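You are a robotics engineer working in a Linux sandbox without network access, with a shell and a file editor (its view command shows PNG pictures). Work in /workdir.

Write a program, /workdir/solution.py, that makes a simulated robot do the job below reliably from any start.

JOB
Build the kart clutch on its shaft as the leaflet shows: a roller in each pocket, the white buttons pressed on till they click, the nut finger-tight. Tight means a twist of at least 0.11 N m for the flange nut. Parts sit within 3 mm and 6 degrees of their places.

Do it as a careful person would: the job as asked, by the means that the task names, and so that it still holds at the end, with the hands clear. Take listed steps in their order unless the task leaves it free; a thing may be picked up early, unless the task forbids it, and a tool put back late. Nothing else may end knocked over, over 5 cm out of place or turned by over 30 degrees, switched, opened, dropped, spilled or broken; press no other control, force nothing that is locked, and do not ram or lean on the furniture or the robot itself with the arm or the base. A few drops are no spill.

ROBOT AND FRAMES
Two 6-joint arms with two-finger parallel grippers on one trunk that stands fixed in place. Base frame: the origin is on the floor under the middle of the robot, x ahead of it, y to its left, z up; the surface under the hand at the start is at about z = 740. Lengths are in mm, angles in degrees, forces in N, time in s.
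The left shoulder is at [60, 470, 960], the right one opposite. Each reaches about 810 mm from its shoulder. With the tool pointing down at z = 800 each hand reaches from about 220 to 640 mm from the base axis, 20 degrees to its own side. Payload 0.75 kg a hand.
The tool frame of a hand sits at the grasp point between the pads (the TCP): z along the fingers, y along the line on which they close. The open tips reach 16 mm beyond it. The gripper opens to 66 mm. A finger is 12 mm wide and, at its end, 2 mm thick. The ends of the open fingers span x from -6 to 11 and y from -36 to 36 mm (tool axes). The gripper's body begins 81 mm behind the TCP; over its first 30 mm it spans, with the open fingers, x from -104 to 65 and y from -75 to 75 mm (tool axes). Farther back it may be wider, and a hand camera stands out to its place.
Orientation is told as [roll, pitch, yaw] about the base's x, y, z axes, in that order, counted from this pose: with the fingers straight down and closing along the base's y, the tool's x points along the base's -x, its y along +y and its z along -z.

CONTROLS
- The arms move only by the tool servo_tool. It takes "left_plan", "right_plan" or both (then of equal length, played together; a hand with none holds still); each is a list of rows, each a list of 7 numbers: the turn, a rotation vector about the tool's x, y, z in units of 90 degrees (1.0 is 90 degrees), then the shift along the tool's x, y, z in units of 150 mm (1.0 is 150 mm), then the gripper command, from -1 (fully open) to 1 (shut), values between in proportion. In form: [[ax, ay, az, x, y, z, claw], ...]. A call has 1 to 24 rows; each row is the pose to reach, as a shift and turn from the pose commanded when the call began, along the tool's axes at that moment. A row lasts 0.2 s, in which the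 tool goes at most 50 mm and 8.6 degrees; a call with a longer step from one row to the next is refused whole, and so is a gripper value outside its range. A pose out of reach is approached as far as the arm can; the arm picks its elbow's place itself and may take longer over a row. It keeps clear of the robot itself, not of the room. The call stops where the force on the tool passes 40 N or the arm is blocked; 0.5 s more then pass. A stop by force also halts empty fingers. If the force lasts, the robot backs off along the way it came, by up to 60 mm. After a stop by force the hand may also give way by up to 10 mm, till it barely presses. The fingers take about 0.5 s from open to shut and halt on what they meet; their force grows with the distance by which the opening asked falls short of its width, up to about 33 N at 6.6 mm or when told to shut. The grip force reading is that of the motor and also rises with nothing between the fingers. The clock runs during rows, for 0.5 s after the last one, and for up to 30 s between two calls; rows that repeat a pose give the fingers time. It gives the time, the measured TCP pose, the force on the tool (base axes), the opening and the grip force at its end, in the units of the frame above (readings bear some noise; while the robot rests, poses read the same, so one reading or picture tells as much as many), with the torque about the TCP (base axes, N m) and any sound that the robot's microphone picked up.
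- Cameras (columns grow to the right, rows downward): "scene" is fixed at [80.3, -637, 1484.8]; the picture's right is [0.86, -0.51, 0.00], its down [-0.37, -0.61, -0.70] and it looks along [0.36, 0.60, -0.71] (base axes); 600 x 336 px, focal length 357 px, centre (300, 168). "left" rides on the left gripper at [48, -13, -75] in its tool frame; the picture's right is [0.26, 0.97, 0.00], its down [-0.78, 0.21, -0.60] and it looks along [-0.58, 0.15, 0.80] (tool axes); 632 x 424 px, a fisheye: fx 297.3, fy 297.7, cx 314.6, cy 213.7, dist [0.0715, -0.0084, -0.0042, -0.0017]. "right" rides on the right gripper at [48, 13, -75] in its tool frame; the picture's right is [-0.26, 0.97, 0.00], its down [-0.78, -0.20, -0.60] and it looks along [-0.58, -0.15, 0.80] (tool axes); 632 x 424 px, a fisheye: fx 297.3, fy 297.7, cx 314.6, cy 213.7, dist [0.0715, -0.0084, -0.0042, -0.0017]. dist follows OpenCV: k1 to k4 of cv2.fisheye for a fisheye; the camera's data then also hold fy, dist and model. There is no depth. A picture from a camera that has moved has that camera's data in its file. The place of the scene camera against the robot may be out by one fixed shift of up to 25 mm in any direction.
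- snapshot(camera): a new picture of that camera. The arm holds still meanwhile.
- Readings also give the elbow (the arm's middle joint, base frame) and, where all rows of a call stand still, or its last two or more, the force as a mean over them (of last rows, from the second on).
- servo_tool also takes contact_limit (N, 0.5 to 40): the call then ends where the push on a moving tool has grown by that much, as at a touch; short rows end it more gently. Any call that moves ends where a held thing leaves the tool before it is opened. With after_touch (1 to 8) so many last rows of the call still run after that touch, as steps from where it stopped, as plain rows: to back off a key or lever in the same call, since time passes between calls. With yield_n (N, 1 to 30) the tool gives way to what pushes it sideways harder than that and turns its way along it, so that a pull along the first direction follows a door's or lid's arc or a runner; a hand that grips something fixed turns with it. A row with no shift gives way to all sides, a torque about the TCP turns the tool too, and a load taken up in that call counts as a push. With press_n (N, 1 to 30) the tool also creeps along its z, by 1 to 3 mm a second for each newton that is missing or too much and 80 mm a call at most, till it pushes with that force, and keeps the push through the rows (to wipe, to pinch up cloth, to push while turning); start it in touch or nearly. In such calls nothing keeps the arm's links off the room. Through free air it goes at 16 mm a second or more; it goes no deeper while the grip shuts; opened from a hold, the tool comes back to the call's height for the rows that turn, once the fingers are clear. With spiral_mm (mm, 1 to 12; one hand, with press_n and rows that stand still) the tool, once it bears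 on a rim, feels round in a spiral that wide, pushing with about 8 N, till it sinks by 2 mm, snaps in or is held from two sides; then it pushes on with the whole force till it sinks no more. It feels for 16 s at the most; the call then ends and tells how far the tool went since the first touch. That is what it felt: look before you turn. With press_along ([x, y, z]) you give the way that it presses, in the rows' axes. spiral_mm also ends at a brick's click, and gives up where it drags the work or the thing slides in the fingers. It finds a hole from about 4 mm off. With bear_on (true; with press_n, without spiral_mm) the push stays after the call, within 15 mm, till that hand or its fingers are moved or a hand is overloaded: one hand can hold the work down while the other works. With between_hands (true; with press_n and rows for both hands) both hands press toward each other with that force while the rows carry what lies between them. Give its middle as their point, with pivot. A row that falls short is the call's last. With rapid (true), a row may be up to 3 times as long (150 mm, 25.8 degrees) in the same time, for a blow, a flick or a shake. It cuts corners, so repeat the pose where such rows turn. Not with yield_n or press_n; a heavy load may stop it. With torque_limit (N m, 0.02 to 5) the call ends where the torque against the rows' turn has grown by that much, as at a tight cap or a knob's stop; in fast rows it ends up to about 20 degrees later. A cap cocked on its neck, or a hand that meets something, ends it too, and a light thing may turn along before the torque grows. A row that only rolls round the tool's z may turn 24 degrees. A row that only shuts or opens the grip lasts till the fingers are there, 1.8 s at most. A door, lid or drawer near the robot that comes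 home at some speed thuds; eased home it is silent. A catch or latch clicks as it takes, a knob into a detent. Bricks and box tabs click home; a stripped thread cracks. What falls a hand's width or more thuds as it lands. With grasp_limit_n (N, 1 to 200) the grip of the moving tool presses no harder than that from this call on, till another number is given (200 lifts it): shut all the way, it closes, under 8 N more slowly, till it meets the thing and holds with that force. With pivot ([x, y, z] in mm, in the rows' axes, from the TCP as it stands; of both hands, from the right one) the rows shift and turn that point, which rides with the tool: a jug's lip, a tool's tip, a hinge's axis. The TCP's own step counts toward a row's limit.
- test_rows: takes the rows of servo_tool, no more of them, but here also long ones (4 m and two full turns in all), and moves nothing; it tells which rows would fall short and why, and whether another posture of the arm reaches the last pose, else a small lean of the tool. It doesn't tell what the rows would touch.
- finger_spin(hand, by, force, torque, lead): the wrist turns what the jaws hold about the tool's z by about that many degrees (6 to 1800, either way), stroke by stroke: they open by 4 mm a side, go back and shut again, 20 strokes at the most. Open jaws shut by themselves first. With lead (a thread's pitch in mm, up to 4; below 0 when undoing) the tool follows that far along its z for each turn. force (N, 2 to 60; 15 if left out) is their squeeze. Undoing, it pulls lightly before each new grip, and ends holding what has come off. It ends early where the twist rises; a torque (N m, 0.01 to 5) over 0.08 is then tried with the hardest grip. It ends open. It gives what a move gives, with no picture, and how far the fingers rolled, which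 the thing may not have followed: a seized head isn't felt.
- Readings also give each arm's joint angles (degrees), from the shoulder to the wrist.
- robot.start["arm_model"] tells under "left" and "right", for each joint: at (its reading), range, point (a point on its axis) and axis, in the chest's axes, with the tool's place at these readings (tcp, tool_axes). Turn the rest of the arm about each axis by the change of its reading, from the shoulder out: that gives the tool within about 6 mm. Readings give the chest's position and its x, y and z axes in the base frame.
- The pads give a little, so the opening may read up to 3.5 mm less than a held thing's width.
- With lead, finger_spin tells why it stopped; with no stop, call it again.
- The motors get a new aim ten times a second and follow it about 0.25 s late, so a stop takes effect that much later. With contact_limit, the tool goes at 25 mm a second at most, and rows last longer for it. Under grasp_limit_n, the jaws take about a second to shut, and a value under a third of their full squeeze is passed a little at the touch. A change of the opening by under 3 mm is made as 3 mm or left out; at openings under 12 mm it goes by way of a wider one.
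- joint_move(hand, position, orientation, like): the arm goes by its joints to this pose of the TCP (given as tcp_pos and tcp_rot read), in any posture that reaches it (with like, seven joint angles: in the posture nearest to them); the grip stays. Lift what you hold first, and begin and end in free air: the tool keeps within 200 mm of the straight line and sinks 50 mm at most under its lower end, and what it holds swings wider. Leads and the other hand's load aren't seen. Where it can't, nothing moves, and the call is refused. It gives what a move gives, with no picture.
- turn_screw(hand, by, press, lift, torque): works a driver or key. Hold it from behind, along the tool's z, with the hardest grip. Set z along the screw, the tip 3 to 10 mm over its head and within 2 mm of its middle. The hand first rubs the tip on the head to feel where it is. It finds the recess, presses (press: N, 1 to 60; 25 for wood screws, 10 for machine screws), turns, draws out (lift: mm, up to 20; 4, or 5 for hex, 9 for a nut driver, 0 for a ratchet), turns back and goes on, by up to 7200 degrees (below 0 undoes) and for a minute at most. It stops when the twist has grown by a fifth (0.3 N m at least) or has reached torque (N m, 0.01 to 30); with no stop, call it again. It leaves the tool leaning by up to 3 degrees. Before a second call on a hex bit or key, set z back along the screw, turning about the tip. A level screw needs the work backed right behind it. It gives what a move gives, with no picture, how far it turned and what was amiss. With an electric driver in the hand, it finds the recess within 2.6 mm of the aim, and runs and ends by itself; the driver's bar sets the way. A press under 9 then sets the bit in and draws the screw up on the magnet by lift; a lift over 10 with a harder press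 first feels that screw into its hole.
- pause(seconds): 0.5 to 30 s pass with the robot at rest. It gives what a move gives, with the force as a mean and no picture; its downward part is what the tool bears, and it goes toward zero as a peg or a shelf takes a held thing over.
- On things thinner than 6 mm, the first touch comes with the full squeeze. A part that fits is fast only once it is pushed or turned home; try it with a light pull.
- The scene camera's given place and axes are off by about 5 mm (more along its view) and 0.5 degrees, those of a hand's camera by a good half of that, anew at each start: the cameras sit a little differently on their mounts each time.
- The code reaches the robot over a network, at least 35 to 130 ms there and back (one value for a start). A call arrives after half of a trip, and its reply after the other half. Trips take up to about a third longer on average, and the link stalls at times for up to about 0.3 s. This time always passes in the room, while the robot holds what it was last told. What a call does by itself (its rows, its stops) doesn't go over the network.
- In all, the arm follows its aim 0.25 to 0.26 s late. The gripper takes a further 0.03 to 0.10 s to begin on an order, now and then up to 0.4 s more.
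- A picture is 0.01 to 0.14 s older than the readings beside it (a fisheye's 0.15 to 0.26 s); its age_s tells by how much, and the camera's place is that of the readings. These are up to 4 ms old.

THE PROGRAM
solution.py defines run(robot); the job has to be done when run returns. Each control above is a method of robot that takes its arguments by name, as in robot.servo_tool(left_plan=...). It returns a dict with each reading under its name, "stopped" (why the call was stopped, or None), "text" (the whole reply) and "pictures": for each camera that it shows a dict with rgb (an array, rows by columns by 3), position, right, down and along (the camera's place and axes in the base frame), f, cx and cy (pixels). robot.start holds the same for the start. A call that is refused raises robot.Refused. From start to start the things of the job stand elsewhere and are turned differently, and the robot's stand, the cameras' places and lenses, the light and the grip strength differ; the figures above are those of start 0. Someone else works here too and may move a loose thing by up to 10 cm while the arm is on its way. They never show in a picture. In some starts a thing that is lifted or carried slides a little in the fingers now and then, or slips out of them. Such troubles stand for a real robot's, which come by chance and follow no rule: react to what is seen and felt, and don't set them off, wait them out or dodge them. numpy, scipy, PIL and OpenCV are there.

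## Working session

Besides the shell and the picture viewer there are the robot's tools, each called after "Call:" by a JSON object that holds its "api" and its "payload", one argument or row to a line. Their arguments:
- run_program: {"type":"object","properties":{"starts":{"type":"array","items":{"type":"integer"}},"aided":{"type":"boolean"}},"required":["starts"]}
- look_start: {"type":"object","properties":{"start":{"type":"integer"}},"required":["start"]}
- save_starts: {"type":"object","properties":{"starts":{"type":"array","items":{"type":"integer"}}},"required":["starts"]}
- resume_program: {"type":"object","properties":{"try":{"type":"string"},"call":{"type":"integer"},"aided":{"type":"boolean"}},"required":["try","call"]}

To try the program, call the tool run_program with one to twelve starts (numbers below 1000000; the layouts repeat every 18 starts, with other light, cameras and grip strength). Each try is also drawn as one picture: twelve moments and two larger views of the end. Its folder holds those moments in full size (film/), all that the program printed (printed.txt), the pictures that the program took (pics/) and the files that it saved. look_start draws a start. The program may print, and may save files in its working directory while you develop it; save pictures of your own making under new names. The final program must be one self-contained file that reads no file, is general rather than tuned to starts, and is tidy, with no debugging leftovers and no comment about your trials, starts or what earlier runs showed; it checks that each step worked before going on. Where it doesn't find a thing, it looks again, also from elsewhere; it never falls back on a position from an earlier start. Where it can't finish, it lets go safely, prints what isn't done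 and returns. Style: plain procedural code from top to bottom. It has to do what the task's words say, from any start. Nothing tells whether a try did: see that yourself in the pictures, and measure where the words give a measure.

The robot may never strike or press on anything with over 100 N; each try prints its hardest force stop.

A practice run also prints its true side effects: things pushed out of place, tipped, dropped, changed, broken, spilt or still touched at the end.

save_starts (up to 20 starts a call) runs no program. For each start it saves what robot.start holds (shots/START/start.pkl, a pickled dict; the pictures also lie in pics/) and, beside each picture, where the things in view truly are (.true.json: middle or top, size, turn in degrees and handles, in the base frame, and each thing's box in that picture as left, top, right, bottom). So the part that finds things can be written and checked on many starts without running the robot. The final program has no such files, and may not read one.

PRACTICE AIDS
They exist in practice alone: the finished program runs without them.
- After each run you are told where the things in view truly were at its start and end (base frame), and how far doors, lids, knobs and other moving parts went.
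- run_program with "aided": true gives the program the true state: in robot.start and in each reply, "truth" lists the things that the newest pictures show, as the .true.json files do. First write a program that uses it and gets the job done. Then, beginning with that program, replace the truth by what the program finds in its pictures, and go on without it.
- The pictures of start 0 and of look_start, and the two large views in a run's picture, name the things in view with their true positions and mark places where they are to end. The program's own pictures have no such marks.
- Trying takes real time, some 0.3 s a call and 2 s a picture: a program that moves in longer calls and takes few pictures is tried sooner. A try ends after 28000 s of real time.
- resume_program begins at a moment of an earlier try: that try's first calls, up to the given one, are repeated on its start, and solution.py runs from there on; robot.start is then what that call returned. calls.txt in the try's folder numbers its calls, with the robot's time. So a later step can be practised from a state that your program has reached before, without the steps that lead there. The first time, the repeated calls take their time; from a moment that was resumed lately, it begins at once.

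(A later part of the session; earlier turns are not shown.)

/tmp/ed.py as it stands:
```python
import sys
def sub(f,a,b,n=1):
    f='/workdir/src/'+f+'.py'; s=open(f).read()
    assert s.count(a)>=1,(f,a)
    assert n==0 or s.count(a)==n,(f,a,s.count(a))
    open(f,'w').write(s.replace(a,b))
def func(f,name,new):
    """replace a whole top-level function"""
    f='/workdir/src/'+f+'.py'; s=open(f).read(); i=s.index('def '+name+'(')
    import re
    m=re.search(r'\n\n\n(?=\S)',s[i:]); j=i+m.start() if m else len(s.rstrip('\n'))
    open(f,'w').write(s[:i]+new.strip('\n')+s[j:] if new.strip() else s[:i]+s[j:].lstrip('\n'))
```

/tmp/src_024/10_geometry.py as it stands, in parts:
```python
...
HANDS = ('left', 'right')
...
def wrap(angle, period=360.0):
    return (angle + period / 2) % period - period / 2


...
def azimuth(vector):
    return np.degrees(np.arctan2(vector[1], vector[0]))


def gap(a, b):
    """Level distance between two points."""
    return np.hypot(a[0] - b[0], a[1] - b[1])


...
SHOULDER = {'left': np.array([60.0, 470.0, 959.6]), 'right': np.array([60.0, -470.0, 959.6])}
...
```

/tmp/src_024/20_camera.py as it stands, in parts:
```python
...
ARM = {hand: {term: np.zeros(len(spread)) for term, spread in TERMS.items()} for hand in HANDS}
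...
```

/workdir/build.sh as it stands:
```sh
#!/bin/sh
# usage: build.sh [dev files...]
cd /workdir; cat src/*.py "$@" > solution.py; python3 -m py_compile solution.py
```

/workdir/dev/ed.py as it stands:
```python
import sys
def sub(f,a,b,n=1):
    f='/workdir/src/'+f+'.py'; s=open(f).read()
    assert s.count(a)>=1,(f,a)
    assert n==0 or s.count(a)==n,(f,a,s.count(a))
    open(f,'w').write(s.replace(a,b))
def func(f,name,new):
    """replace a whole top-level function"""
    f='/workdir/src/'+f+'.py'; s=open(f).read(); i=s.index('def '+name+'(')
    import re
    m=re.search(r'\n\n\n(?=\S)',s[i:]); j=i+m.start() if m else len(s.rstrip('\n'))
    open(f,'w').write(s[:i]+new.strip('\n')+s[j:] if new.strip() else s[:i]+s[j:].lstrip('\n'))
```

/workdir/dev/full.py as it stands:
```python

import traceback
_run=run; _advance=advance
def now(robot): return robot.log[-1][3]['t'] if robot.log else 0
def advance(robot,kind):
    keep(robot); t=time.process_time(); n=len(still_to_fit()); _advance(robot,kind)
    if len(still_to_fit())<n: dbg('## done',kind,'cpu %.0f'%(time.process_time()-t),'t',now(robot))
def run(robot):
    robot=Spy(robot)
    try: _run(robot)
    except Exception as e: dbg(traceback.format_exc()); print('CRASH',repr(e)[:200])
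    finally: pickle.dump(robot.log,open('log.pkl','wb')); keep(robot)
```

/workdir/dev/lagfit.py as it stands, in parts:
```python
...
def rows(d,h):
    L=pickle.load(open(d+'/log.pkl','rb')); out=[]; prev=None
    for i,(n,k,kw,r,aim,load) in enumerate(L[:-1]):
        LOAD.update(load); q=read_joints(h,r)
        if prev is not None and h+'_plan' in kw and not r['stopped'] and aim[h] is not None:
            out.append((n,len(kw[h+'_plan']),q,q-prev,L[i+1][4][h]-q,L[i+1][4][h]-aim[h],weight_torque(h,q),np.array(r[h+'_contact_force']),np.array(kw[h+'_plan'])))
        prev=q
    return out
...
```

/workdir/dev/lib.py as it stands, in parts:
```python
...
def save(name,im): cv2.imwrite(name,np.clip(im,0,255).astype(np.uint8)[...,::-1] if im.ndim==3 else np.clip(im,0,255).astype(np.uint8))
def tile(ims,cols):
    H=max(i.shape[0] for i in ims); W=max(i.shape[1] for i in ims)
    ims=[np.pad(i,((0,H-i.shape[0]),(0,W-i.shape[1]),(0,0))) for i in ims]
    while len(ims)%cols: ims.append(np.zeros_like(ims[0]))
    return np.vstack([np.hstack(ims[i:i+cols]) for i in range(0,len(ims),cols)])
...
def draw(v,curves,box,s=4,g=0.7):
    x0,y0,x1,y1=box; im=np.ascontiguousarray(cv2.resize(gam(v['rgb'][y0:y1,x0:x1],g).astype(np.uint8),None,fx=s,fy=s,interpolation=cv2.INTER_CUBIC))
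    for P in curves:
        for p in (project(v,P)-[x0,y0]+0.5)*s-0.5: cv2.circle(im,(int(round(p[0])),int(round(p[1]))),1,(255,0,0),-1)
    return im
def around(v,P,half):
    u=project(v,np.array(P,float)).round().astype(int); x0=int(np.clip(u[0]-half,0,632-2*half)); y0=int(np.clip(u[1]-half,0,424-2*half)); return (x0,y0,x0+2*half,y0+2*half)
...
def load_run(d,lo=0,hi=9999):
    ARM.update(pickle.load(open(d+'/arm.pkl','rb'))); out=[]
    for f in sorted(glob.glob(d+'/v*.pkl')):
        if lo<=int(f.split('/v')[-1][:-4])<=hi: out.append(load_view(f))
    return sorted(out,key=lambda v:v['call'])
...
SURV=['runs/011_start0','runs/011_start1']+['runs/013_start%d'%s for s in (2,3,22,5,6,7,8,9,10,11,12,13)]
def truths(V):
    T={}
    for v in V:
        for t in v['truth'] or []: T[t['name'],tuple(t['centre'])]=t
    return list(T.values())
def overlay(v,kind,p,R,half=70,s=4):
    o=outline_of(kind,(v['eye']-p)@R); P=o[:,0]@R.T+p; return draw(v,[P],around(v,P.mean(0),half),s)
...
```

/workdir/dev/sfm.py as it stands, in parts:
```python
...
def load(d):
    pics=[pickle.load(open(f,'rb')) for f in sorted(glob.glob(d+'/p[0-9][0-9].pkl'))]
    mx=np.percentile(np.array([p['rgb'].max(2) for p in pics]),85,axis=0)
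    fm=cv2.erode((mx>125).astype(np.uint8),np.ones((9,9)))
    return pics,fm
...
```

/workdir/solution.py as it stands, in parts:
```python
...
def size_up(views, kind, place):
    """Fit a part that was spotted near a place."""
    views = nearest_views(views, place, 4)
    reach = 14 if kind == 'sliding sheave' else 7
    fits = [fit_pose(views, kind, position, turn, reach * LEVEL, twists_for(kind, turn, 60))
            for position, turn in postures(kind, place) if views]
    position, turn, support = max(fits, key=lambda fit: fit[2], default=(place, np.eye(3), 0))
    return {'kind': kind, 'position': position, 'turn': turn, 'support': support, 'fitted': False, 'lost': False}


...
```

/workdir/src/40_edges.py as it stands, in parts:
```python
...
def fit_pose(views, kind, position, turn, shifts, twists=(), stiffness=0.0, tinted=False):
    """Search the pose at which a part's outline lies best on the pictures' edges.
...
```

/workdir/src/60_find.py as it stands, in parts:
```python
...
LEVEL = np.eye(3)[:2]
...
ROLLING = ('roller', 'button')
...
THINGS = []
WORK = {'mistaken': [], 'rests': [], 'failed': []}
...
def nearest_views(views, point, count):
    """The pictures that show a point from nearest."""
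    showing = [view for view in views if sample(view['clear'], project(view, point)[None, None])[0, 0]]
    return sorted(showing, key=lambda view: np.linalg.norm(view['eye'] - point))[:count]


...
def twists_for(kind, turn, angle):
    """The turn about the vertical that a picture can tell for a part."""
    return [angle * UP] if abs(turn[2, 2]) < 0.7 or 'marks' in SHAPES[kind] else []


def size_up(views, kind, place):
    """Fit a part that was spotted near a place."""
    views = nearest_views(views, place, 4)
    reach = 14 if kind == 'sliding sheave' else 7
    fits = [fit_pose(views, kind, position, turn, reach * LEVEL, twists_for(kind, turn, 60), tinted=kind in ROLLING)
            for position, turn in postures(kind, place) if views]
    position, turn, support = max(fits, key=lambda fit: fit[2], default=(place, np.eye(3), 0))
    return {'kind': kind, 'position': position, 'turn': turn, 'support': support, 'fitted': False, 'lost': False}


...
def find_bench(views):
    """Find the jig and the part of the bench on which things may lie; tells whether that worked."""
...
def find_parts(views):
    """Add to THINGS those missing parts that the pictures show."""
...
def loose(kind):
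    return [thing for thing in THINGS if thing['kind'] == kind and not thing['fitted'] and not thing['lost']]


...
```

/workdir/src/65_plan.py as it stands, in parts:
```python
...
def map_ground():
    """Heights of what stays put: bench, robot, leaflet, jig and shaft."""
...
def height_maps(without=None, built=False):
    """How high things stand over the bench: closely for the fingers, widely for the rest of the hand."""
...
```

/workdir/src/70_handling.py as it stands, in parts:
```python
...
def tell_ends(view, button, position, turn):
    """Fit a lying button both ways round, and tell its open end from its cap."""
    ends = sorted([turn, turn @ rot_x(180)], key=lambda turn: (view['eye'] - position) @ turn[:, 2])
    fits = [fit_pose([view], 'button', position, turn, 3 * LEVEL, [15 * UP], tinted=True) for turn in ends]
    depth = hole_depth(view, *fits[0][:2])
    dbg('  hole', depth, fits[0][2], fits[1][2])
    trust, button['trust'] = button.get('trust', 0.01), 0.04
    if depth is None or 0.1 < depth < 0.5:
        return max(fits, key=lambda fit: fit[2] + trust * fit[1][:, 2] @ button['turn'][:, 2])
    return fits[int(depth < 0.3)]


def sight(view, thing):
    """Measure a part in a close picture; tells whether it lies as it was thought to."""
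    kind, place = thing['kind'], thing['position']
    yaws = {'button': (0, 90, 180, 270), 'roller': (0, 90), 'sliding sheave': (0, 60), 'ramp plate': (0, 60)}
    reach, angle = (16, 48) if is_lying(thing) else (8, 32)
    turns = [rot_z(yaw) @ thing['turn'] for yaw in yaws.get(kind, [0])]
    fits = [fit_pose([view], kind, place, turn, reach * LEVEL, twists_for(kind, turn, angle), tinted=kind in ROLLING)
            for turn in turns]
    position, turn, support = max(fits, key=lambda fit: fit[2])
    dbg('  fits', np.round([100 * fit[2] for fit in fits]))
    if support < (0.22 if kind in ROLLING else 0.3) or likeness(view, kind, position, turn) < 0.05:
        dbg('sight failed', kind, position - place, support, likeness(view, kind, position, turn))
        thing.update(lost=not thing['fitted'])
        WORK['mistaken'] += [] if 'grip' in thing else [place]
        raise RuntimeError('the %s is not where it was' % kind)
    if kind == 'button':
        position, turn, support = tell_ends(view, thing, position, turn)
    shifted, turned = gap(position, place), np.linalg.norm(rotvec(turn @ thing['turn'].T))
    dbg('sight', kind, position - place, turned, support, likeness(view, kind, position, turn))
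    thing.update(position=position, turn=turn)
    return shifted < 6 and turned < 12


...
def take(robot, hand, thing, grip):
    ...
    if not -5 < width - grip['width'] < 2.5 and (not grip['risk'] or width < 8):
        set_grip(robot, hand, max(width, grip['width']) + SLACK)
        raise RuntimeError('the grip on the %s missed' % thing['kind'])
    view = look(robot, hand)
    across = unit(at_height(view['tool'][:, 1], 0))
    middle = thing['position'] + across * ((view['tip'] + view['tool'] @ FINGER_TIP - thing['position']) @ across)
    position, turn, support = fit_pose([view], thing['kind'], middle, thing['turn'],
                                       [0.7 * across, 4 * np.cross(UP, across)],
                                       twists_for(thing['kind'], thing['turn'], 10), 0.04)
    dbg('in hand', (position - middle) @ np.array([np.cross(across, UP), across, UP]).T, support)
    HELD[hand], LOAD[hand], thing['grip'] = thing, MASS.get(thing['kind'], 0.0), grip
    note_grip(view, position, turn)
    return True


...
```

View /tmp/a.png

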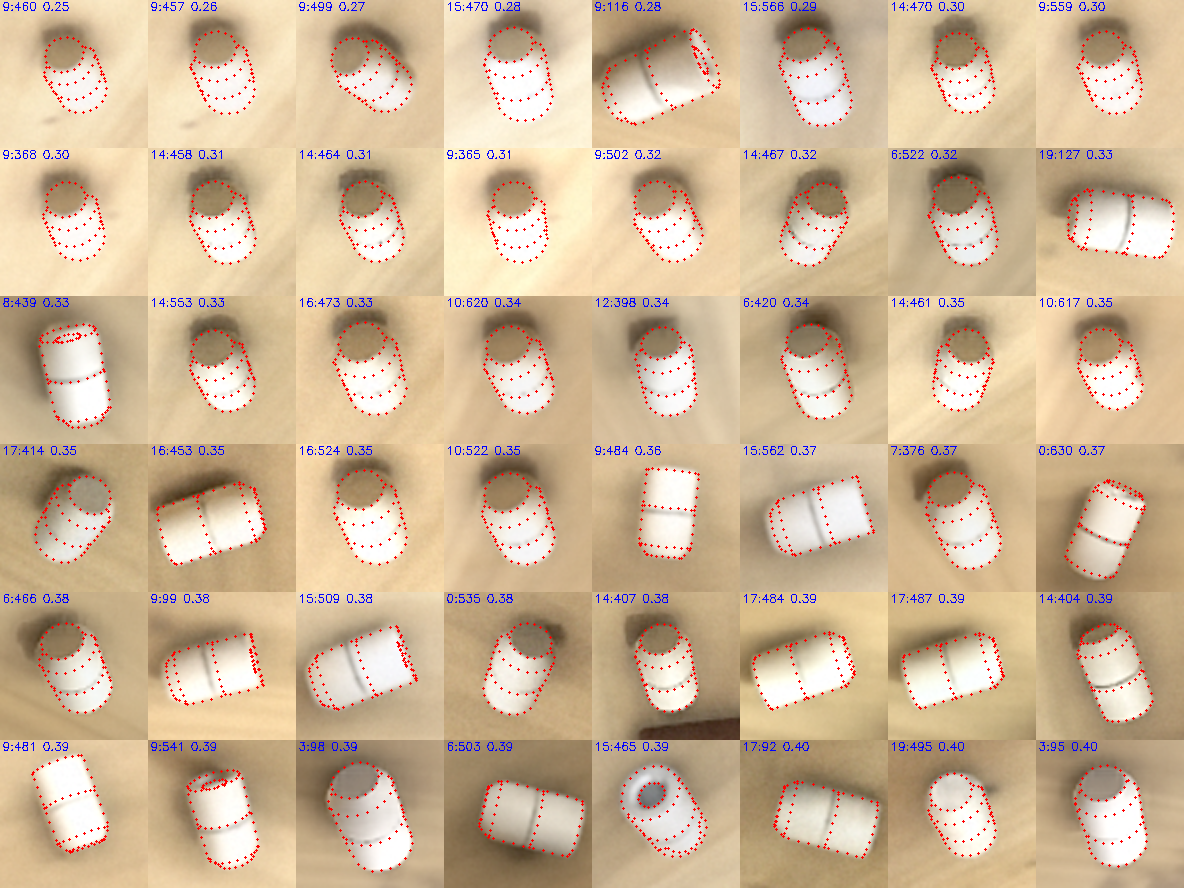

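```bash
cd /workdir && python3 - <<'E'
exec(open('/workdir/dev/ed.py').read())
sub('70_handling',"""tinted=True) for turn in ends]
""","""tinted=True) for turn in ends]
    fits = [fit_pose([view], 'button', position, turn, 0.6 * LEVEL) for position, turn, _ in fits]
""")
sub('70_handling',"(0.22 if kind in ROLLING else 0.3)","(0.15 if kind in ROLLING else 0.3)")
sub('70_handling',"thing['turn'], 10), 0.04)","thing['turn'], 10), 0.04, thing['kind'] in ROLLING)")
E
cat > dev/tfind.py <<'E'
exec(open('/workdir/dev/lib.py').read())
NAME={'shaft spacer':'spacer','idler bushing':'idler','roller weight':'roller','thick washer':'washer','slide button':'button','flange nut':'nut'}
SP=[]
def dbg(*a): SP.append(a)
for d in (sys.argv[1:] or SURV):
    V=load_run(d,0,62)[:16]; T=truths(V); THINGS.clear(); t=time.time(); SP.clear()
    for h in HANDS: ARM[h].pop('wood',None)
    ok=find_bench(V); map_ground(); WORK["rests"]=[]; find_parts(V); t=time.time()-t
    A=[];B=[];rows=[]
    for th in THINGS:
        c=[x for x in T if NAME.get(x['name'],x['name'])==th['kind']]
        x=min(c,key=lambda x:gap(x['centre'],th['position'])); rows.append((th,x))
        if gap(x['centre'],th['position'])<25: A.append(complex(*th['position'][:2])); B.append(complex(*x['centre'][:2]))
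    A=np.array(A);B=np.array(B); r=np.sum((B-B.mean())*np.conj(A-A.mean())); r/=abs(r); f=lambda p:(complex(*p[:2])-A.mean())*r+B.mean()
    bad=[]
    for th,x in rows:
        e=abs(f(th['position'])-complex(*x['centre'][:2])); k=th['kind']
        dy={'button':lambda:wrap(azimuth(th['turn'][:,2])-x['yaw'],180),'roller':lambda:wrap(azimuth(th['turn'][:,2])-x['yaw']-90,180),'ramp plate':lambda:wrap(azimuth(th['turn'][:,0])-x['yaw'],120),'sliding sheave':lambda:wrap(azimuth(th['turn'][:,0])-x['yaw'],120),'nut':lambda:wrap(azimuth(th['turn'][:,0])-x['yaw'],60)}.get(k,lambda:0)()
        if e>2.5 or abs(dy)>10 or th['score']<0.3 or (k=='roller' and abs(th['position'][2]-757)>1): bad.append('%s %.1f/%d s%.2f'%(k[:7],e,dy,th['score']))
    gh=['%s %.2f*%.2f'%(a[1][:4],a[3],a[4]) for a in SP if a[3]*a[4]>0.1 and min(gap(a[2],t['position']) for t in THINGS if t['kind']==a[1] or len(THINGS)<16)>5]
    print(d[-7:],ok,len(THINGS),'%.0fs'%t,bad,'ghosts',gh,flush=True)
    pickle.dump((WORK,THINGS),open(d+'/world.pkl','wb'))
E
(python3 dev/tfind.py > /tmp/f1.txt 2>&1 &) ; python3 dev/tfind.py runs/024_start* > /tmp/f2.txt 2>&1; sleep 20; cat /tmp/f1.txt /tmp/f2.txt
```

```text
_start0 True 16 26s [] ghosts ['idle 0.44*0.25', 'idle 0.40*0.25', 'wash 0.49*0.24', 'wash 0.47*0.32', 'nut 0.52*0.23', 'nut 0.51*0.25']
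_start1 True 16 28s ['nut 1.0/-12 s0.58'] ghosts ['wash 0.48*0.30', 'wash 0.46*0.35', 'nut 0.49*0.28', 'nut 0.41*0.36']
_start2 True 16 27s ['button 0.6/88 s0.41'] ghosts ['idle 0.56*0.20', 'idle 0.48*0.27', 'spac 0.28*0.38', 'wash 0.45*0.32', 'wash 0.44*0.27', 'nut 0.54*0.26', 'nut 0.54*0.24', 'butt 0.47*0.22']
_start3 True 16 28s [] ghosts ['spac 0.46*0.23', 'wash 0.43*0.34', 'wash 0.41*0.35', 'nut 0.56*0.37', 'nut 0.52*0.38', 'butt 0.92*0.20', 'butt 0.77*0.23']
start22 True 16 24s [] ghosts ['idle 0.57*0.20', 'idle 0.49*0.29', 'wash 0.42*0.34', 'wash 0.39*0.34', 'nut 0.55*0.29', 'nut 0.49*0.29']
_start5 True 16 24s [] ghosts ['idle 0.56*0.23', 'idle 0.47*0.27', 'spac 0.38*0.32', 'wash 0.44*0.34', 'wash 0.43*0.36', 'nut 0.56*0.21', 'nut 0.52*0.30']
_start6 True 16 24s [] ghosts ['wash 0.42*0.36', 'wash 0.42*0.33', 'nut 0.55*0.22', 'nut 0.50*0.21']
_start7 True 16 28s ['button 0.4/-85 s0.33'] ghosts ['idle 0.53*0.26', 'spac 0.26*0.44', 'wash 0.54*0.31', 'wash 0.43*0.48', 'nut 0.52*0.22', 'nut 0.52*0.26', 'butt 0.90*0.12', 'butt 0.49*0.22']
_start8 True 16 27s [] ghosts ['spac 0.54*0.24', 'wash 0.51*0.33', 'wash 0.50*0.34', 'nut 0.55*0.26', 'nut 0.42*0.32', 'butt 0.56*0.21']
_start9 True 16 26s ['nut 1.3/20 s0.51'] ghosts ['wash 0.46*0.35', 'wash 0.42*0.31', 'nut 0.45*0.34', 'nut 0.41*0.25']
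start10 True 16 28s [] ghosts ['spac 0.31*0.33', 'wash 0.49*0.40', 'wash 0.46*0.34', 'nut 0.34*0.31']
start11 True 16 29s [] ghosts ['wash 0.54*0.20']
start12 True 16 16s [] ghosts ['idle 0.41*0.25', 'spac 0.48*0.22', 'wash 0.44*0.34', 'wash 0.44*0.33', 'nut 0.42*0.36', 'butt 0.62*0.21']
start10 True 16 30s [] ghosts ['wash 0.48*0.39', 'wash 0.47*0.36', 'nut 0.43*0.24', 'nut 0.34*0.31', 'butt 0.49*0.22']
start12 True 16 27s [] ghosts ['spac 0.47*0.24', 'wash 0.43*0.33', 'wash 0.42*0.33', 'nut 0.42*0.34']
start14 True 16 27s [] ghosts ['spac 0.38*0.31', 'wash 0.44*0.36', 'wash 0.42*0.26', 'nut 0.45*0.38', 'nut 0.41*0.36', 'butt 0.64*0.18']
start15 True 16 28s ['nut 1.2/-11 s0.53'] ghosts ['wash 0.45*0.31', 'wash 0.39*0.38', 'nut 0.50*0.28', 'nut 0.39*0.32']
start16 True 16 28s [] ghosts ['idle 0.47*0.26', 'wash 0.46*0.34', 'wash 0.44*0.39', 'nut 0.51*0.23', 'nut 0.50*0.25', 'butt 0.52*0.24']
start17 True 16 23s [] ghosts ['idle 0.52*0.20', 'idle 0.41*0.28', 'wash 0.48*0.32', 'nut 0.62*0.31', 'nut 0.54*0.24']
start19 True 16 22s [] ghosts ['idle 0.39*0.26', 'wash 0.46*0.34', 'wash 0.46*0.29', 'nut 0.47*0.37', 'nut 0.44*0.33']
_start4 True 16 29s [] ghosts ['idle 0.70*0.19', 'wash 0.45*0.34', 'wash 0.40*0.31', 'nut 0.55*0.26', 'nut 0.50*0.27']
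_start6 True 16 27s [] ghosts ['wash 0.42*0.37', 'wash 0.42*0.34', 'nut 0.59*0.23']
_start7 True 16 26s ['button 0.9/-89 s0.33'] ghosts ['idle 0.48*0.26', 'wash 0.54*0.32', 'wash 0.43*0.47', 'nut 0.52*0.24', 'nut 0.51*0.25', 'butt 0.91*0.11']
_start8 True 16 25s [] ghosts ['idle 0.33*0.38', 'spac 0.56*0.25', 'wash 0.52*0.32', 'wash 0.52*0.35', 'nut 0.52*0.27', 'nut 0.49*0.39', 'butt 0.57*0.21']
_start9 True 16 27s ['nut 1.0/-24 s0.52'] ghosts ['wash 0.46*0.34', 'wash 0.43*0.31', 'nut 0.41*0.25', 'nut 0.40*0.36']
```

```bash
cd /workdir && python3 - <<'E'
exec(open('/workdir/dev/ed.py').read())
sub('60_find',"twists_for(kind, turn, 60), tinted=kind in ROLLING)\n","twists_for(kind, turn, 60))\n")
E
(python3 dev/tfind.py > /tmp/f1.txt 2>&1 &) ; python3 dev/tfind.py runs/024_start* > /tmp/f2.txt 2>&1; sleep 15; cat /tmp/f1.txt /tmp/f2.txt | sed 's/ghosts.*//' | grep -v '16 ..s \[\]'; cat /tmp/f1.txt /tmp/f2.txt | grep -o "'[a-z ]* 0\.[0-9]*\*0\.[0-9]*'" | tr -d "'" | tr '*' ' ' | awk '{p=$2*$3; if(p>0.19) printf "%s %.2f, ",$1,p}'; python3 dev/tplan.py
```

```text
_start1 True 16 22s ['nut 1.0/-12 s0.58'] 
_start2 True 16 22s ['button 0.7/89 s0.56'] 
_start7 True 16 24s ['button 0.6/-87 s0.41'] 
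_start8 True 16 20s ['button 3.7/-79 s0.41'] 
_start9 True 16 28s ['nut 1.2/20 s0.51'] 
start11 True 16 14s ['roller 0.4/-11 s0.50', 'button 4.2/-70 s0.41'] 
start15 True 16 19s ['nut 1.2/-11 s0.53'] 
_start7 True 16 21s ['button 1.0/89 s0.42'] 
_start8 True 16 20s ['button 3.1/-77 s0.40'] 
_start9 True 16 24s ['nut 0.9/-24 s0.52'] 
butt 0.21, nut 0.21, nut 0.20, butt 0.29, butt 0.32, wash 0.21, butt 0.21, wash 0.20, butt 0.21, butt 0.20, butt 0.23, nut 0.19, wash 0.20, nut 0.19, butt 0.22, _start0 12s but:R4.6> but:R3.5> but:R3.7> nut:R3.1> []
_start1 19s was:R3.7> but:R4.1> fix:L2.1> sli:L1.9> but:R3.5> []
_start2 9s rol:R1.5> was:R1.9> but:R6.8> but:R2.3 but:R3.6> []
_start3 11s but:R4.9> fix:L2.0> sli:L2.8 but:R2.6 but:R3.5> nut:L3.4> []
start22 8s but:R3.5> but:R3.5> nut:R3.9> []
_start5 9s nut:R1.6> sli:L1.9> but:R3.5> []
_start6 9s rol:R1.9> rol:R2.0> but:R3.1 but:L3.5> nut:R2.8> []
_start7 7s idl:R3.1> but:R4.2> but:R3.9> []
_start8 6s rol:R1.5> but:R4.5> nut:R2.5 []
_start9 8s but:R3.7> but:R4.4> fix:L2.8 sli:L2.7 but:L2.4 but:R3.6> []
start10 9s was:R1.9> nut:R4.3> fix:R2.4 idl:L2.0> sli:L2.5 but:R3.5> []
start11 10s fix:L2.3 idl:L2.5 rol:R3.2> turn-60 but:Linf at [76. 20.] yaw 66 but:R3.5> nut:R4.4 []
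start12 8s rol:R2.0> rol:R2.0> rol:R2.5> but:R7.3> nut:L3.2 []
start13 7s nut:L1.8> rol:R1.9> rol:R2.1> but:L3.6> ram:R3.0 []
```

```bash
cd /workdir && python3 - <<'E'
exec(open('/workdir/dev/ed.py').read())
sub('60_find',"twists_for(kind, turn, 60))\n","twists_for(kind, turn, 60), tinted=kind in ROLLING)\n")
E
cat > /tmp/t4.py <<'E'
exec(open('/workdir/dev/lib.py').read())
SP=[]
def dbg(*a): SP.append(a)
ims=[]
for d in ('runs/013_start2','runs/013_start7','runs/013_start3'):
    V=load_run(d,0,62)[:16]; T=truths(V); THINGS.clear(); SP.clear()
    for h in HANDS: ARM[h].pop('wood',None)
    find_bench(V); map_ground(); WORK["rests"]=[]; find_parts(V)
    B=[x for x in T if 'button' in x['name']]
    for th in loose('button'):
        x=min(B,key=lambda x:gap(x['centre'],th['position'])); dy=wrap(azimuth(th['turn'][:,2])-x['yaw'],180)
        if abs(dy)>20:
            print(d,th['position'],dy,x['yaw'])
            ims+=([overlay(v,'button',th['position'],th['turn'],18,6) for v in nearest_views(V,th['position'],4)]+[np.zeros((4,4,3))]*4)[:4]
    for a in SP:
        if a[1]=='button' and a[3]>0.7 and min(gap(a[2],t['position']) for t in loose('button'))>5:
            print('ghost',d,a[2:],a[2]-WORK['axis']); ims.append(draw(v:=nearest_views(V,a[2],1)[0],[a[2][None]],around(v,a[2],54),2))
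save('/tmp/a.png',tile(ims,4))
E
python3 /tmp/t4.py
```

```text
runs/013_start2 [519.26 -85.72 746.5 ] 88.94515170265709 -18.0
runs/013_start7 [ 370.23 -107.82  746.5 ] -85.98829852286184 160.0
ghost runs/013_start7 (array([ 794.83, -319.  ,  746.5 ]), np.float32(0.9043227), np.float64(0.11670496286321407)) [ 348.28 -262.5     6.5 ]
ghost runs/013_start3 (array([ 176.96, -553.58,  746.5 ]), np.float32(0.9160882), np.float64(0.19961456252592463)) [-325.49 -447.15    6.5 ]
ghost runs/013_start3 (array([695.16, 211.64, 746.5 ]), np.float32(0.7684776), np.float64(0.22557063366416547)) [192.71 318.07   6.5 ]
```

View /tmp/a.png

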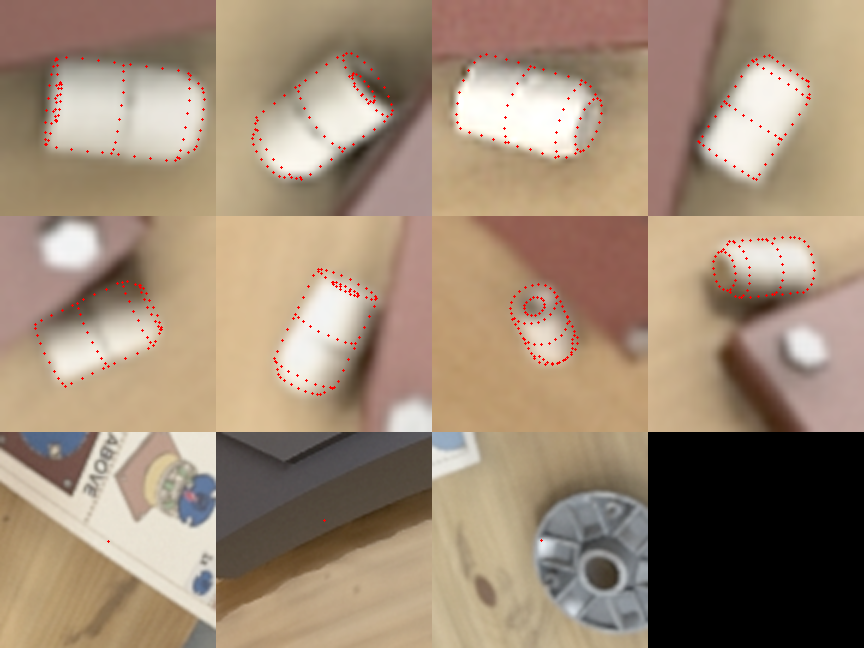

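```bash
cd /workdir && python3 dev/tfind.py | sed 's/ghosts.*//' | grep -v '16 ..s \[\]'; python3 dev/tplan.py runs/013_start2 runs/013_start7 runs/013_start11; python3 dev/tsight.py 024 roller | tail -6; ./build.sh dev/spy.py dev/full.py; cat > /tmp/t5.py <<'E'
exec(open('/workdir/dev/lib.py').read())
for d in ('runs/013_start11','runs/013_start2'):
    ARM.update(pickle.load(open(d+'/arm.pkl','rb'))); W,T=pickle.load(open(d+'/world.pkl','rb')); WORK.update(W); THINGS[:]=T; map_ground()
    print(WORK['axis'],[(t['kind'][:4],(t['position']-WORK['axis'])[:2].round().tolist()) for t in T if gap(t['position'],WORK['axis'])<200])
    b=min(loose('button'),key=lambda t:gap(t['position'],WORK['axis'])); print(b['position'],azimuth(b['turn'][:,2]),[gap(b['position'],SHOULDER[h]) for h in HANDS])
    H=height_maps()[0]; save('/tmp/h%s.png'%d[-1],cv2.resize(np.clip((H-740)*4,0,255)[::-1,::-1],None,fx=1.5,fy=1.5,interpolation=cv2.INTER_NEAREST))
E
python3 /tmp/t5.py; python3 -c "
import cv2,numpy as np
cv2.imwrite('/tmp/a.png',cv2.imread('/tmp/h1.png'))"
```

```text
_start1 True 16 12s ['nut 1.0/-12 s0.58'] 
_start2 True 16 13s ['button 0.6/88 s0.41'] 
_start7 True 16 16s ['button 0.4/-85 s0.33'] 
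_start9 True 16 14s ['nut 1.3/20 s0.51'] 
start13 True 16 13s ['idler 2.6/0 s0.52'] 
_start2 9s rol:R1.5> was:R1.9> but:R5.3> but:R3.5> but:R3.6> []
_start7 7s idl:R3.1> but:R4.2> but:R3.9> []
start11 12s fix:L2.3 idl:L2.5 rol:R2.6> turn-60 but:Linf at [76. 20.] yaw 66 but:R3.5> but:R3.5> nut:R4.4 []
_start16 265 roller old [-12.2   9.    0. ] 94.68 0.52 0.00 new ok [-0.3  0.3  0. ] 1 0.54
_start4 295 roller old [7.4 9.  0. ] 8.30 0.53 0.00 new ok [-2.2 -0.5  0. ] 4 0.54
_start4 314 roller old [ 7.9 10.4  0. ] 8.42 0.52 0.00 new ok [-2.1  0.5  0. ] 6 0.56
_start6 211 roller old [-11.8  12.1   0. ] 2.18 0.46 0.00 new ok [0.7 0.6 0. ] 3 0.55
_start6 332 roller old [ 0.4 -2.7  0. ] 92.75 0.58 1.00 new ok [-3. -2.  0.] 3 0.62
92 [0.45, 0.52, 0.53, 0.53, 0.54, 0.54, 0.54, 0.54, 0.55, 0.55, 0.55, 0.55, 0.56, 0.56]
[547.41 -60.12 740.  ] [('roll', [57.0, -154.0]), ('roll', [36.0, -191.0]), ('spac', [-190.0, 11.0]), ('nut', [-122.0, 93.0]), ('butt', [76.0, 20.0]), ('butt', [-183.0, -66.0])]
[623.42 -39.94 746.5 ] 66.652312353241 [np.float64(759.9163453643544), np.float64(708.798221659559)]
[ 443.66 -107.41  740.  ] [('roll', [15.0, -176.0]), ('roll', [-34.0, -182.0]), ('roll', [11.0, -134.0]), ('roll', [-39.0, -140.0]), ('idle', [45.0, 97.0]), ('spac', [111.0, -38.0]), ('wash', [142.0, 22.0]), ('butt', [95.0, -119.0]), ('butt', [76.0, 22.0]), ('butt', [-85.0, 35.0])]
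[519.26 -85.72 746.5 ] 70.94515170265709 [np.float64(720.9309033646007), np.float64(598.8218194620804)]
```

View /tmp/a.png

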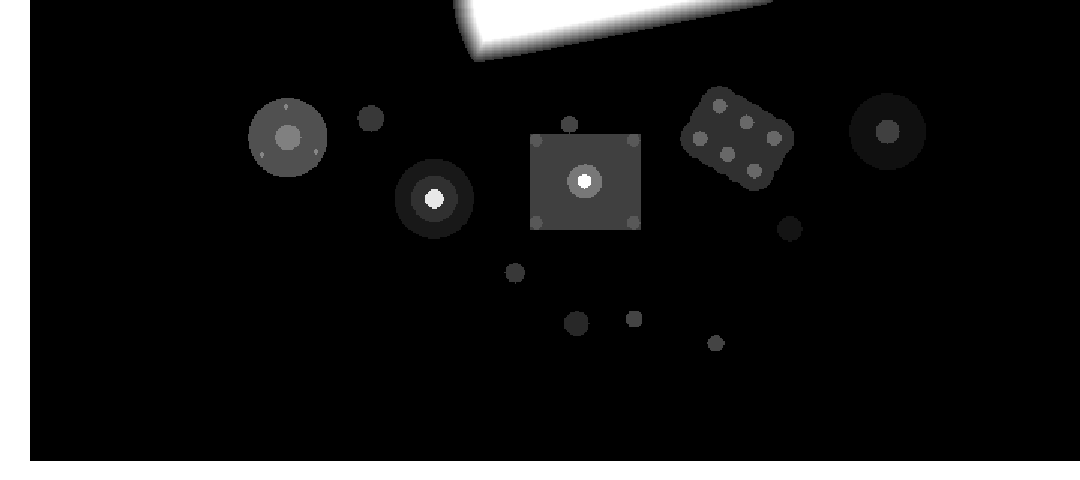

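Call:
{"api": "run_program", "payload": {
  "starts": [18,37,20,21,23,31,40,25,27,30,33,35],
  "aided": true
}}

```text
start 18: the simulator could not run this start; take another

start 37: the program ran to its end; ended at 1939 s after 741 calls; force stops 0; side effects: none; picture: runs/025_start37/film.png
truly, at the start (base frame, mm): shaft spacer middle [388.0, -214.0, 745.0], turned -140.0 degrees; fixed sheave middle [549.0, 59.0, 769.0], turned -42.0 degrees; idler bushing middle [396.0, -281.0, 747.0], turned 99.0 degrees; sliding sheave middle [445.0, 302.0, 756.0], turned 118.0 degrees; roller weight middle [511.0, -280.0, 757.0], turned -7.0 degrees; roller weight middle [506.0, -321.0, 757.0], turned -7.0 degrees; roller weight middle [501.0, -363.0, 757.0], turned -7.0 degrees; roller weight middle [561.0, -286.0, 757.0], turned -7.0 degrees; roller weight middle [556.0, -328.0, 757.0], turned -7.0 degrees; roller weight middle [550.0, -369.0, 757.0], turned -7.0 degrees; ramp plate middle [270.0, -251.0, 748.0], turned 54.0 degrees; thick washer middle [659.0, -100.0, 742.0], turned -62.0 degrees; slide button middle [489.0, -473.0, 746.0], turned 117.0 degrees; slide button middle [594.0, -131.0, 746.0], turned -76.0 degrees; slide button middle [564.0, -439.0, 746.0], turned 150.0 degrees; flange nut middle [654.0, -365.0, 747.0], turned -55.0 degrees
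truly, at the end (base frame, mm): fixed sheave middle [494.0, -160.0, 809.0], turned 90.0 degrees; sliding sheave middle [495.0, -160.0, 822.0], turned -150.0 degrees; roller weight middle [494.0, -194.0, 827.0], turned -90.0 degrees; roller weight middle [463.0, -177.0, 827.0], turned 30.0 degrees; ramp plate middle [496.0, -160.0, 846.0], turned 90.0 degrees; thick washer middle [495.0, -160.0, 856.0], turned 29.0 degrees; slide button middle [474.0, -196.0, 839.0], turned -99.0 degrees; slide button middle [473.0, -123.0, 839.0], turned -167.0 degrees; slide button middle [537.0, -159.0, 839.0], turned -110.0 degrees; flange nut middle [495.0, -160.0, 866.0], turned 96.0 degrees; roller rest middle [529.0, -325.0, 746.0], turned -97.0 degrees
calibration: 3466 marks, misfit 0.27 mm
the clutch is built

start 20: the program did not end by itself; ended at 121 s after 61 calls; force stops 0; side effects: none; picture: runs/025_start20/film.png
truly, at the start (base frame, mm): shaft spacer middle [556.0, -149.0, 745.0], turned 25.0 degrees; fixed sheave middle [426.0, 90.0, 769.0], turned 82.0 degrees; idler bushing middle [490.0, -14.0, 747.0], turned 47.0 degrees; sliding sheave middle [435.0, 268.0, 756.0], turned 165.0 degrees; roller weight middle [405.0, -250.0, 757.0], turned 7.0 degrees; roller weight middle [410.0, -292.0, 757.0], turned 7.0 degrees; roller weight middle [415.0, -334.0, 757.0], turned 7.0 degrees; roller weight middle [455.0, -244.0, 757.0], turned 7.0 degrees; roller weight middle [460.0, -286.0, 757.0], turned 7.0 degrees; roller weight middle [464.0, -328.0, 757.0], turned 7.0 degrees; ramp plate middle [299.0, -425.0, 748.0], turned -169.0 degrees; thick washer middle [587.0, -89.0, 742.0], turned 28.0 degrees; slide button middle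 [539.0, -229.0, 746.0], turned 59.0 degrees; slide button middle [521.0, -89.0, 746.0], turned -18.0 degrees; slide button middle [360.0, -73.0, 746.0], turned 83.0 degrees; flange nut middle [269.0, -214.0, 747.0], turned -142.0 degrees
truly, at the end (base frame, mm): shaft spacer middle [556.0, -149.0, 745.0], turned 25.0 degrees; fixed sheave middle [426.0, 90.0, 769.0], turned 82.0 degrees; idler bushing middle [490.0, -14.0, 747.0], turned 47.0 degrees; sliding sheave middle [435.0, 268.0, 756.0], turned 165.0 degrees; roller weight middle [405.0, -250.0, 757.0], turned 7.0 degrees; roller weight middle [410.0, -292.0, 757.0], turned 7.0 degrees; roller weight middle [415.0, -334.0, 757.0], turned 7.0 degrees; roller weight middle [455.0, -244.0, 757.0], turned 7.0 degrees; roller weight middle [460.0, -286.0, 757.0], turned 7.0 degrees; roller weight middle [464.0, -328.0, 757.0], turned 7.0 degrees; ramp plate middle [299.0, -425.0, 748.0], turned -169.0 degrees; thick washer middle [587.0, -89.0, 742.0], turned 28.0 degrees; slide button middle [539.0, -229.0, 746.0], turned 59.0 degrees; slide button middle [521.0, -89.0, 746.0], turned -18.0 degrees; slide button middle [360.0, -73.0, 746.0], turned 83.0 degrees; flange nut middle [269.0, -214.0, 747.0], turned -142.0 degrees
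calibration: 3021 marks, misfit 0.31 mm

start 21: the program ran to its end; ended at 1787 s after 679 calls; force stops 1, the hardest at 40 N; side effects: none; picture: runs/025_start21/film.png
truly, at the start (base frame, mm): shaft spacer middle [365.0, 81.0, 745.0], turned 37.0 degrees; fixed sheave middle [506.0, 87.0, 769.0], turned 11.0 degrees; idler bushing middle [278.0, 166.0, 747.0], turned 137.0 degrees; sliding sheave middle [644.0, 225.0, 756.0], turned 97.0 degrees; roller weight middle [372.0, -226.0, 757.0], turned -4.0 degrees; roller weight middle [369.0, -268.0, 757.0], turned -4.0 degrees; roller weight middle [365.0, -310.0, 757.0], turned -4.0 degrees; roller weight middle [422.0, -230.0, 757.0], turned -4.0 degrees; roller weight middle [418.0, -272.0, 757.0], turned -4.0 degrees; roller weight middle [415.0, -314.0, 757.0], turned -4.0 degrees; ramp plate middle [498.0, -446.0, 748.0], turned -84.0 degrees; thick washer middle [340.0, -143.0, 742.0], turned 9.0 degrees; slide button middle [626.0, -76.0, 746.0], turned -150.0 degrees; slide button middle [362.0, -374.0, 746.0], turned 146.0 degrees; slide button middle [406.0, -477.0, 746.0], turned 28.0 degrees; flange nut middle [475.0, -9.0, 747.0], turned 72.0 degrees
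truly, at the end (base frame, mm): fixed sheave middle [496.0, -110.0, 809.0], turned 46.0 degrees; sliding sheave middle [495.0, -110.0, 822.0], turned 60.0 degrees; roller weight middle [461.0, -88.0, 828.0], turned 21.0 degrees; roller weight middle [468.0, -123.0, 834.0], turned 145.0 degrees; roller weight middle [531.0, -109.0, 827.0], turned 2.0 degrees; roller weight middle [478.0, -140.0, 828.0], turned 164.0 degrees; roller weight middle [459.0, -109.0, 827.0], turned 180.0 degrees; ramp plate middle [498.0, -446.0, 748.0], turned -84.0 degrees; thick washer middle [340.0, -143.0, 742.0], turned 9.0 degrees; slide button middle [265.0, -35.0, 746.0], turned 58.0 degrees; slide button middle [362.0, -374.0, 746.0], turned 146.0 degrees; slide button middle [406.0, -477.0, 746.0], turned 28.0 degrees; flange nut middle [475.0, -9.0, 747.0], turned 72.0 degrees; roller rest middle [393.0, -270.0, 746.0], turned -95.0 degrees
calibration: 2570 marks, misfit 0.32 mm
setback: the roller does not go into its pocket
no roller is to be seen
not done: roller, roller, button, button, button, ramp plate, washer, nut

start 23: the simulator could not run this start; take another

start 31: the simulator could not run this start; take another

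start 40: the program ran to its end; ended at 951 s after 383 calls; force stops 0; side effects: none; picture: runs/025_start40/film.png
truly, at the start (base frame, mm): shaft spacer middle [439.0, 174.0, 745.0], turned 156.0 degrees; fixed sheave middle [253.0, -49.0, 769.0], turned 3.0 degrees; idler bushing middle [460.0, 104.0, 747.0], turned 147.0 degrees; sliding sheave middle [487.0, 340.0, 756.0], turned -64.0 degrees; roller weight middle [444.0, -197.0, 757.0], turned -27.0 degrees; roller weight middle [424.0, -234.0, 757.0], turned -27.0 degrees; roller weight middle [405.0, -272.0, 757.0], turned -27.0 degrees; roller weight middle [488.0, -220.0, 757.0], turned -27.0 degrees; roller weight middle [469.0, -257.0, 757.0], turned -27.0 degrees; roller weight middle [450.0, -295.0, 757.0], turned -27.0 degrees; ramp plate middle [453.0, -532.0, 748.0], turned -35.0 degrees; thick washer middle [255.0, -284.0, 742.0], turned -98.0 degrees; slide button middle [296.0, -156.0, 746.0], turned -17.0 degrees; slide button middle [383.0, -429.0, 746.0], turned 174.0 degrees; slide button middle [581.0, -296.0, 746.0], turned -174.0 degrees; flange nut middle [605.0, -65.0, 747.0], turned 165.0 degrees
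truly, at the end (base frame, mm): fixed sheave middle [445.0, -60.0, 809.0], turned 1.0 degrees; idler bushing middle [445.0, -62.0, 839.0], turned -166.0 degrees; sliding sheave middle [487.0, 340.0, 756.0], turned -64.0 degrees; roller weight middle [444.0, -197.0, 757.0], turned -27.0 degrees; roller weight middle [424.0, -234.0, 757.0], turned -27.0 degrees; roller weight middle [405.0, -272.0, 757.0], turned -27.0 degrees; roller weight middle [488.0, -220.0, 757.0], turned -27.0 degrees; roller weight middle [469.0, -257.0, 757.0], turned -27.0 degrees; roller weight middle [450.0, -295.0, 757.0], turned -27.0 degrees; ramp plate middle [453.0, -532.0, 748.0], turned -35.0 degrees; thick washer middle [255.0, -284.0, 742.0], turned -98.0 degrees; slide button middle [296.0, -156.0, 746.0], turned -17.0 degrees; slide button middle [383.0, -429.0, 746.0], turned 174.0 degrees; flange nut middle [605.0, -65.0, 747.0], turned 165.0 degrees; roller rest middle [447.0, -246.0, 746.0], turned -117.0 degrees
calibration: 3448 marks, misfit 0.39 mm
setback: the idler is not on the shaft
no idler is to be seen
not done: idler, sliding sheave, roller, roller, roller, roller, roller, roller, button, button, button, ramp plate, washer, nut

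start 25: the simulator could not run this start; take another

start 27: the simulator could not run this start; take another

start 30: the program ran to its end; ended at 1868 s after 729 calls; force stops 0; side effects: none; picture: runs/025_start30/film.png
truly, at the start (base frame, mm): shaft spacer middle [276.0, -2.0, 745.0], turned -177.0 degrees; fixed sheave middle [573.0, 338.0, 769.0], turned -117.0 degrees; idler bushing middle [522.0, 205.0, 747.0], turned 26.0 degrees; sliding sheave middle [380.0, 208.0, 756.0], turned -52.0 degrees; roller weight middle [473.0, -68.0, 757.0], turned -29.0 degrees; roller weight middle [453.0, -105.0, 757.0], turned -29.0 degrees; roller weight middle [433.0, -141.0, 757.0], turned -29.0 degrees; roller weight middle [517.0, -92.0, 757.0], turned -29.0 degrees; roller weight middle [497.0, -129.0, 757.0], turned -29.0 degrees; roller weight middle [477.0, -165.0, 757.0], turned -29.0 degrees; ramp plate middle [648.0, -257.0, 748.0], turned 121.0 degrees; thick washer middle [497.0, -238.0, 742.0], turned -13.0 degrees; slide button middle [353.0, 85.0, 746.0], turned -98.0 degrees; slide button middle [603.0, 7.0, 746.0], turned 55.0 degrees; slide button middle [302.0, -75.0, 746.0], turned 81.0 degrees; flange nut middle [585.0, 165.0, 747.0], turned 128.0 degrees
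truly, at the end (base frame, mm): fixed sheave middle [495.0, 90.0, 809.0], turned -121.0 degrees; sliding sheave middle [495.0, 90.0, 822.0], turned -18.0 degrees; roller weight middle [502.0, 55.0, 827.0], turned -78.0 degrees; roller weight middle [469.0, 66.0, 827.0], turned 42.0 degrees; ramp plate middle [495.0, 90.0, 846.0], turned 101.0 degrees; thick washer middle [495.0, 91.0, 856.0], turned -52.0 degrees; slide button middle [482.0, 50.0, 839.0], turned -177.0 degrees; slide button middle [467.0, 121.0, 839.0], turned 160.0 degrees; slide button middle [536.0, 98.0, 839.0], turned -168.0 degrees; flange nut middle [495.0, 90.0, 866.0], turned 112.0 degrees
calibration: 3988 marks, misfit 0.28 mm
the clutch is built

start 33: the program ran to its end; ended at 2554 s after 933 calls; force stops 1, the hardest at 40 N; side effects: none; picture: runs/025_start33/film.png
truly, at the start (base frame, mm): shaft spacer middle [414.0, 146.0, 745.0], turned 12.0 degrees; fixed sheave middle [546.0, 118.0, 769.0], turned 14.0 degrees; idler bushing middle [348.0, -61.0, 747.0], turned -106.0 degrees; sliding sheave middle [481.0, 389.0, 756.0], turned 144.0 degrees; roller weight middle [490.0, -143.0, 757.0], turned -12.0 degrees; roller weight middle [482.0, -184.0, 757.0], turned -12.0 degrees; roller weight middle [473.0, -225.0, 757.0], turned -12.0 degrees; roller weight middle [539.0, -153.0, 757.0], turned -12.0 degrees; roller weight middle [531.0, -194.0, 757.0], turned -12.0 degrees; roller weight middle [522.0, -235.0, 757.0], turned -12.0 degrees; ramp plate middle [576.0, -361.0, 748.0], turned -36.0 degrees; thick washer middle [605.0, -77.0, 742.0], turned -87.0 degrees; slide button middle [600.0, -216.0, 746.0], turned -67.0 degrees; slide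 button middle [267.0, -293.0, 746.0], turned -75.0 degrees; slide button middle [366.0, -130.0, 746.0], turned -32.0 degrees; flange nut middle [246.0, -130.0, 747.0], turned -24.0 degrees
truly, at the end (base frame, mm): fixed sheave middle [496.0, -10.0, 809.0], turned -27.0 degrees; sliding sheave middle [496.0, -11.0, 822.0], turned -143.0 degrees; roller weight middle [500.0, -47.0, 827.0], turned 97.0 degrees; roller weight middle [470.0, -31.0, 827.0], turned 37.0 degrees; roller weight middle [526.0, -23.0, 827.0], turned 157.0 degrees; roller weight middle [491.0, 25.0, 827.0], turned 96.0 degrees; roller weight middle [523.0, 10.0, 827.0], turned 37.0 degrees; ramp plate middle [495.0, -10.0, 846.0], turned 97.0 degrees; thick washer middle [496.0, -10.0, 856.0], turned -65.0 degrees; slide button middle [479.0, -49.0, 839.0], turned -57.0 degrees; slide button middle [537.0, -6.0, 839.0], turned -172.0 degrees; slide button middle [471.0, 23.0, 839.0], turned 164.0 degrees; flange nut middle [495.0, -10.0, 866.0], turned -90.0 degrees; roller rest middle [501.0, -189.0, 746.0], turned -102.0 degrees
calibration: 4015 marks, misfit 0.31 mm
setback: the idler is not where it was
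setback: the button stands beside its pin
setback: the button does not click
the clutch is built

start 35: the program ran to its end; ended at 2448 s after 896 calls; force stops 8, the hardest at 43 N; side effects: none; picture: runs/025_start35/film.png
truly, at the start (base frame, mm): shaft spacer middle [478.0, 279.0, 745.0], turned 116.0 degrees; fixed sheave middle [491.0, 148.0, 769.0], turned -170.0 degrees; idler bushing middle [330.0, 210.0, 747.0], turned -162.0 degrees; sliding sheave middle [358.0, 357.0, 756.0], turned 135.0 degrees; roller weight middle [279.0, -79.0, 757.0], turned 24.0 degrees; roller weight middle [297.0, -117.0, 757.0], turned 24.0 degrees; roller weight middle [314.0, -155.0, 757.0], turned 24.0 degrees; roller weight middle [325.0, -58.0, 757.0], turned 24.0 degrees; roller weight middle [342.0, -96.0, 757.0], turned 24.0 degrees; roller weight middle [359.0, -135.0, 757.0], turned 24.0 degrees; ramp plate middle [492.0, -436.0, 748.0], turned -173.0 degrees; thick washer middle [319.0, 66.0, 742.0], turned 38.0 degrees; slide button middle [548.0, 20.0, 746.0], turned -158.0 degrees; slide button middle [618.0, -167.0, 746.0], turned 129.0 degrees; slide button middle [315.0, -290.0, 746.0], turned 144.0 degrees; flange nut middle [290.0, -233.0, 747.0], turned 61.0 degrees
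truly, at the end (base frame, mm): fixed sheave middle [444.0, -10.0, 809.0], turned -140.0 degrees; sliding sheave middle [444.0, -10.0, 822.0], turned -138.0 degrees; roller weight middle [451.0, -44.0, 827.0], turned 102.0 degrees; roller weight middle [417.0, -34.0, 827.0], turned 42.0 degrees; ramp plate middle [445.0, -10.0, 846.0], turned -18.0 degrees; thick washer middle [444.0, -10.0, 856.0], turned 155.0 degrees; slide button middle [416.0, 21.0, 839.0], turned -166.0 degrees; slide button middle [485.0, -1.0, 839.0], turned -88.0 degrees; slide button middle [431.0, -50.0, 839.0], turned -178.0 degrees; flange nut middle [445.0, -10.0, 866.0], turned -20.0 degrees
calibration: 3650 marks, misfit 0.23 mm
setback: the roller does not go into its pocket
setback: the right arm was held up on its way
setback: the right arm was held up on its way
setback: the right arm was held up on its way
setback: the right arm was held up on its way
setback: the right arm was held up on its way
setback: the grip on the button missed
setback: the button is not where it was
setback: the button stands beside its pin
the clutch is built
```

```bash
cd /workdir; free -m; cat /sys/fs/cgroup/memory.max /sys/fs/cgroup/memory.peak /sys/fs/cgroup/memory.events 2>/dev/null; ls runs/025_start18 runs/025_start20 runs/025_start23 2>&1 | tr '\n' ' ' | cut -c1-900; tail -3 runs/025_start20/dbg.txt; cat runs/025_start20/printed.txt | tail -5; df -h /workdir | tail -1; du -sh runs; /usr/bin/time -v python3 dev/tfind.py runs/013_start2 2>&1 | grep -E 'Maximum res|Elapsed'
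```

```text
               total        used        free      shared  buff/cache   available
Mem:            3984         344        2975          13         895        3640
Swap:              0           0           0
runs/025_start18: dbg.txt pics printed.txt solution.py v008.pkl v011.pkl v015.pkl v018.pkl v021.pkl v025.pkl v028.pkl v031.pkl v036.pkl v039.pkl v043.pkl v046.pkl v049.pkl v053.pkl v056.pkl v059.pkl  runs/025_start20: calls.txt dbg.txt film film.png pics printed.txt solution.py v009.pkl v012.pkl v016.pkl v019.pkl v022.pkl v026.pkl v029.pkl v032.pkl v037.pkl v040.pkl v044.pkl v047.pkl v050.pkl v054.pkl v057.pkl v060.pkl  runs/025_start23: dbg.txt pics printed.txt solution.py v009.pkl v012.pkl v016.pkl v019.pkl v022.pkl v026.pkl v029.pkl v032.pkl v037.pkl v040.pkl v044.pkl v047.pkl v050.pkl v054.pkl v057.pkl v060.pkl 
61    spot button [ 538.3 -226.6  746.5] 1.00 0.42
61    spot button [357.8 -72.9 746.5] 0.95 0.38
61    spot button [441.2 218.8 746.5] 0.55 0.20
calibration: 3021 marks, misfit 0.31 mm
/dev/vda        252G  6.4G   75G   8% /
5.0G	runs
```

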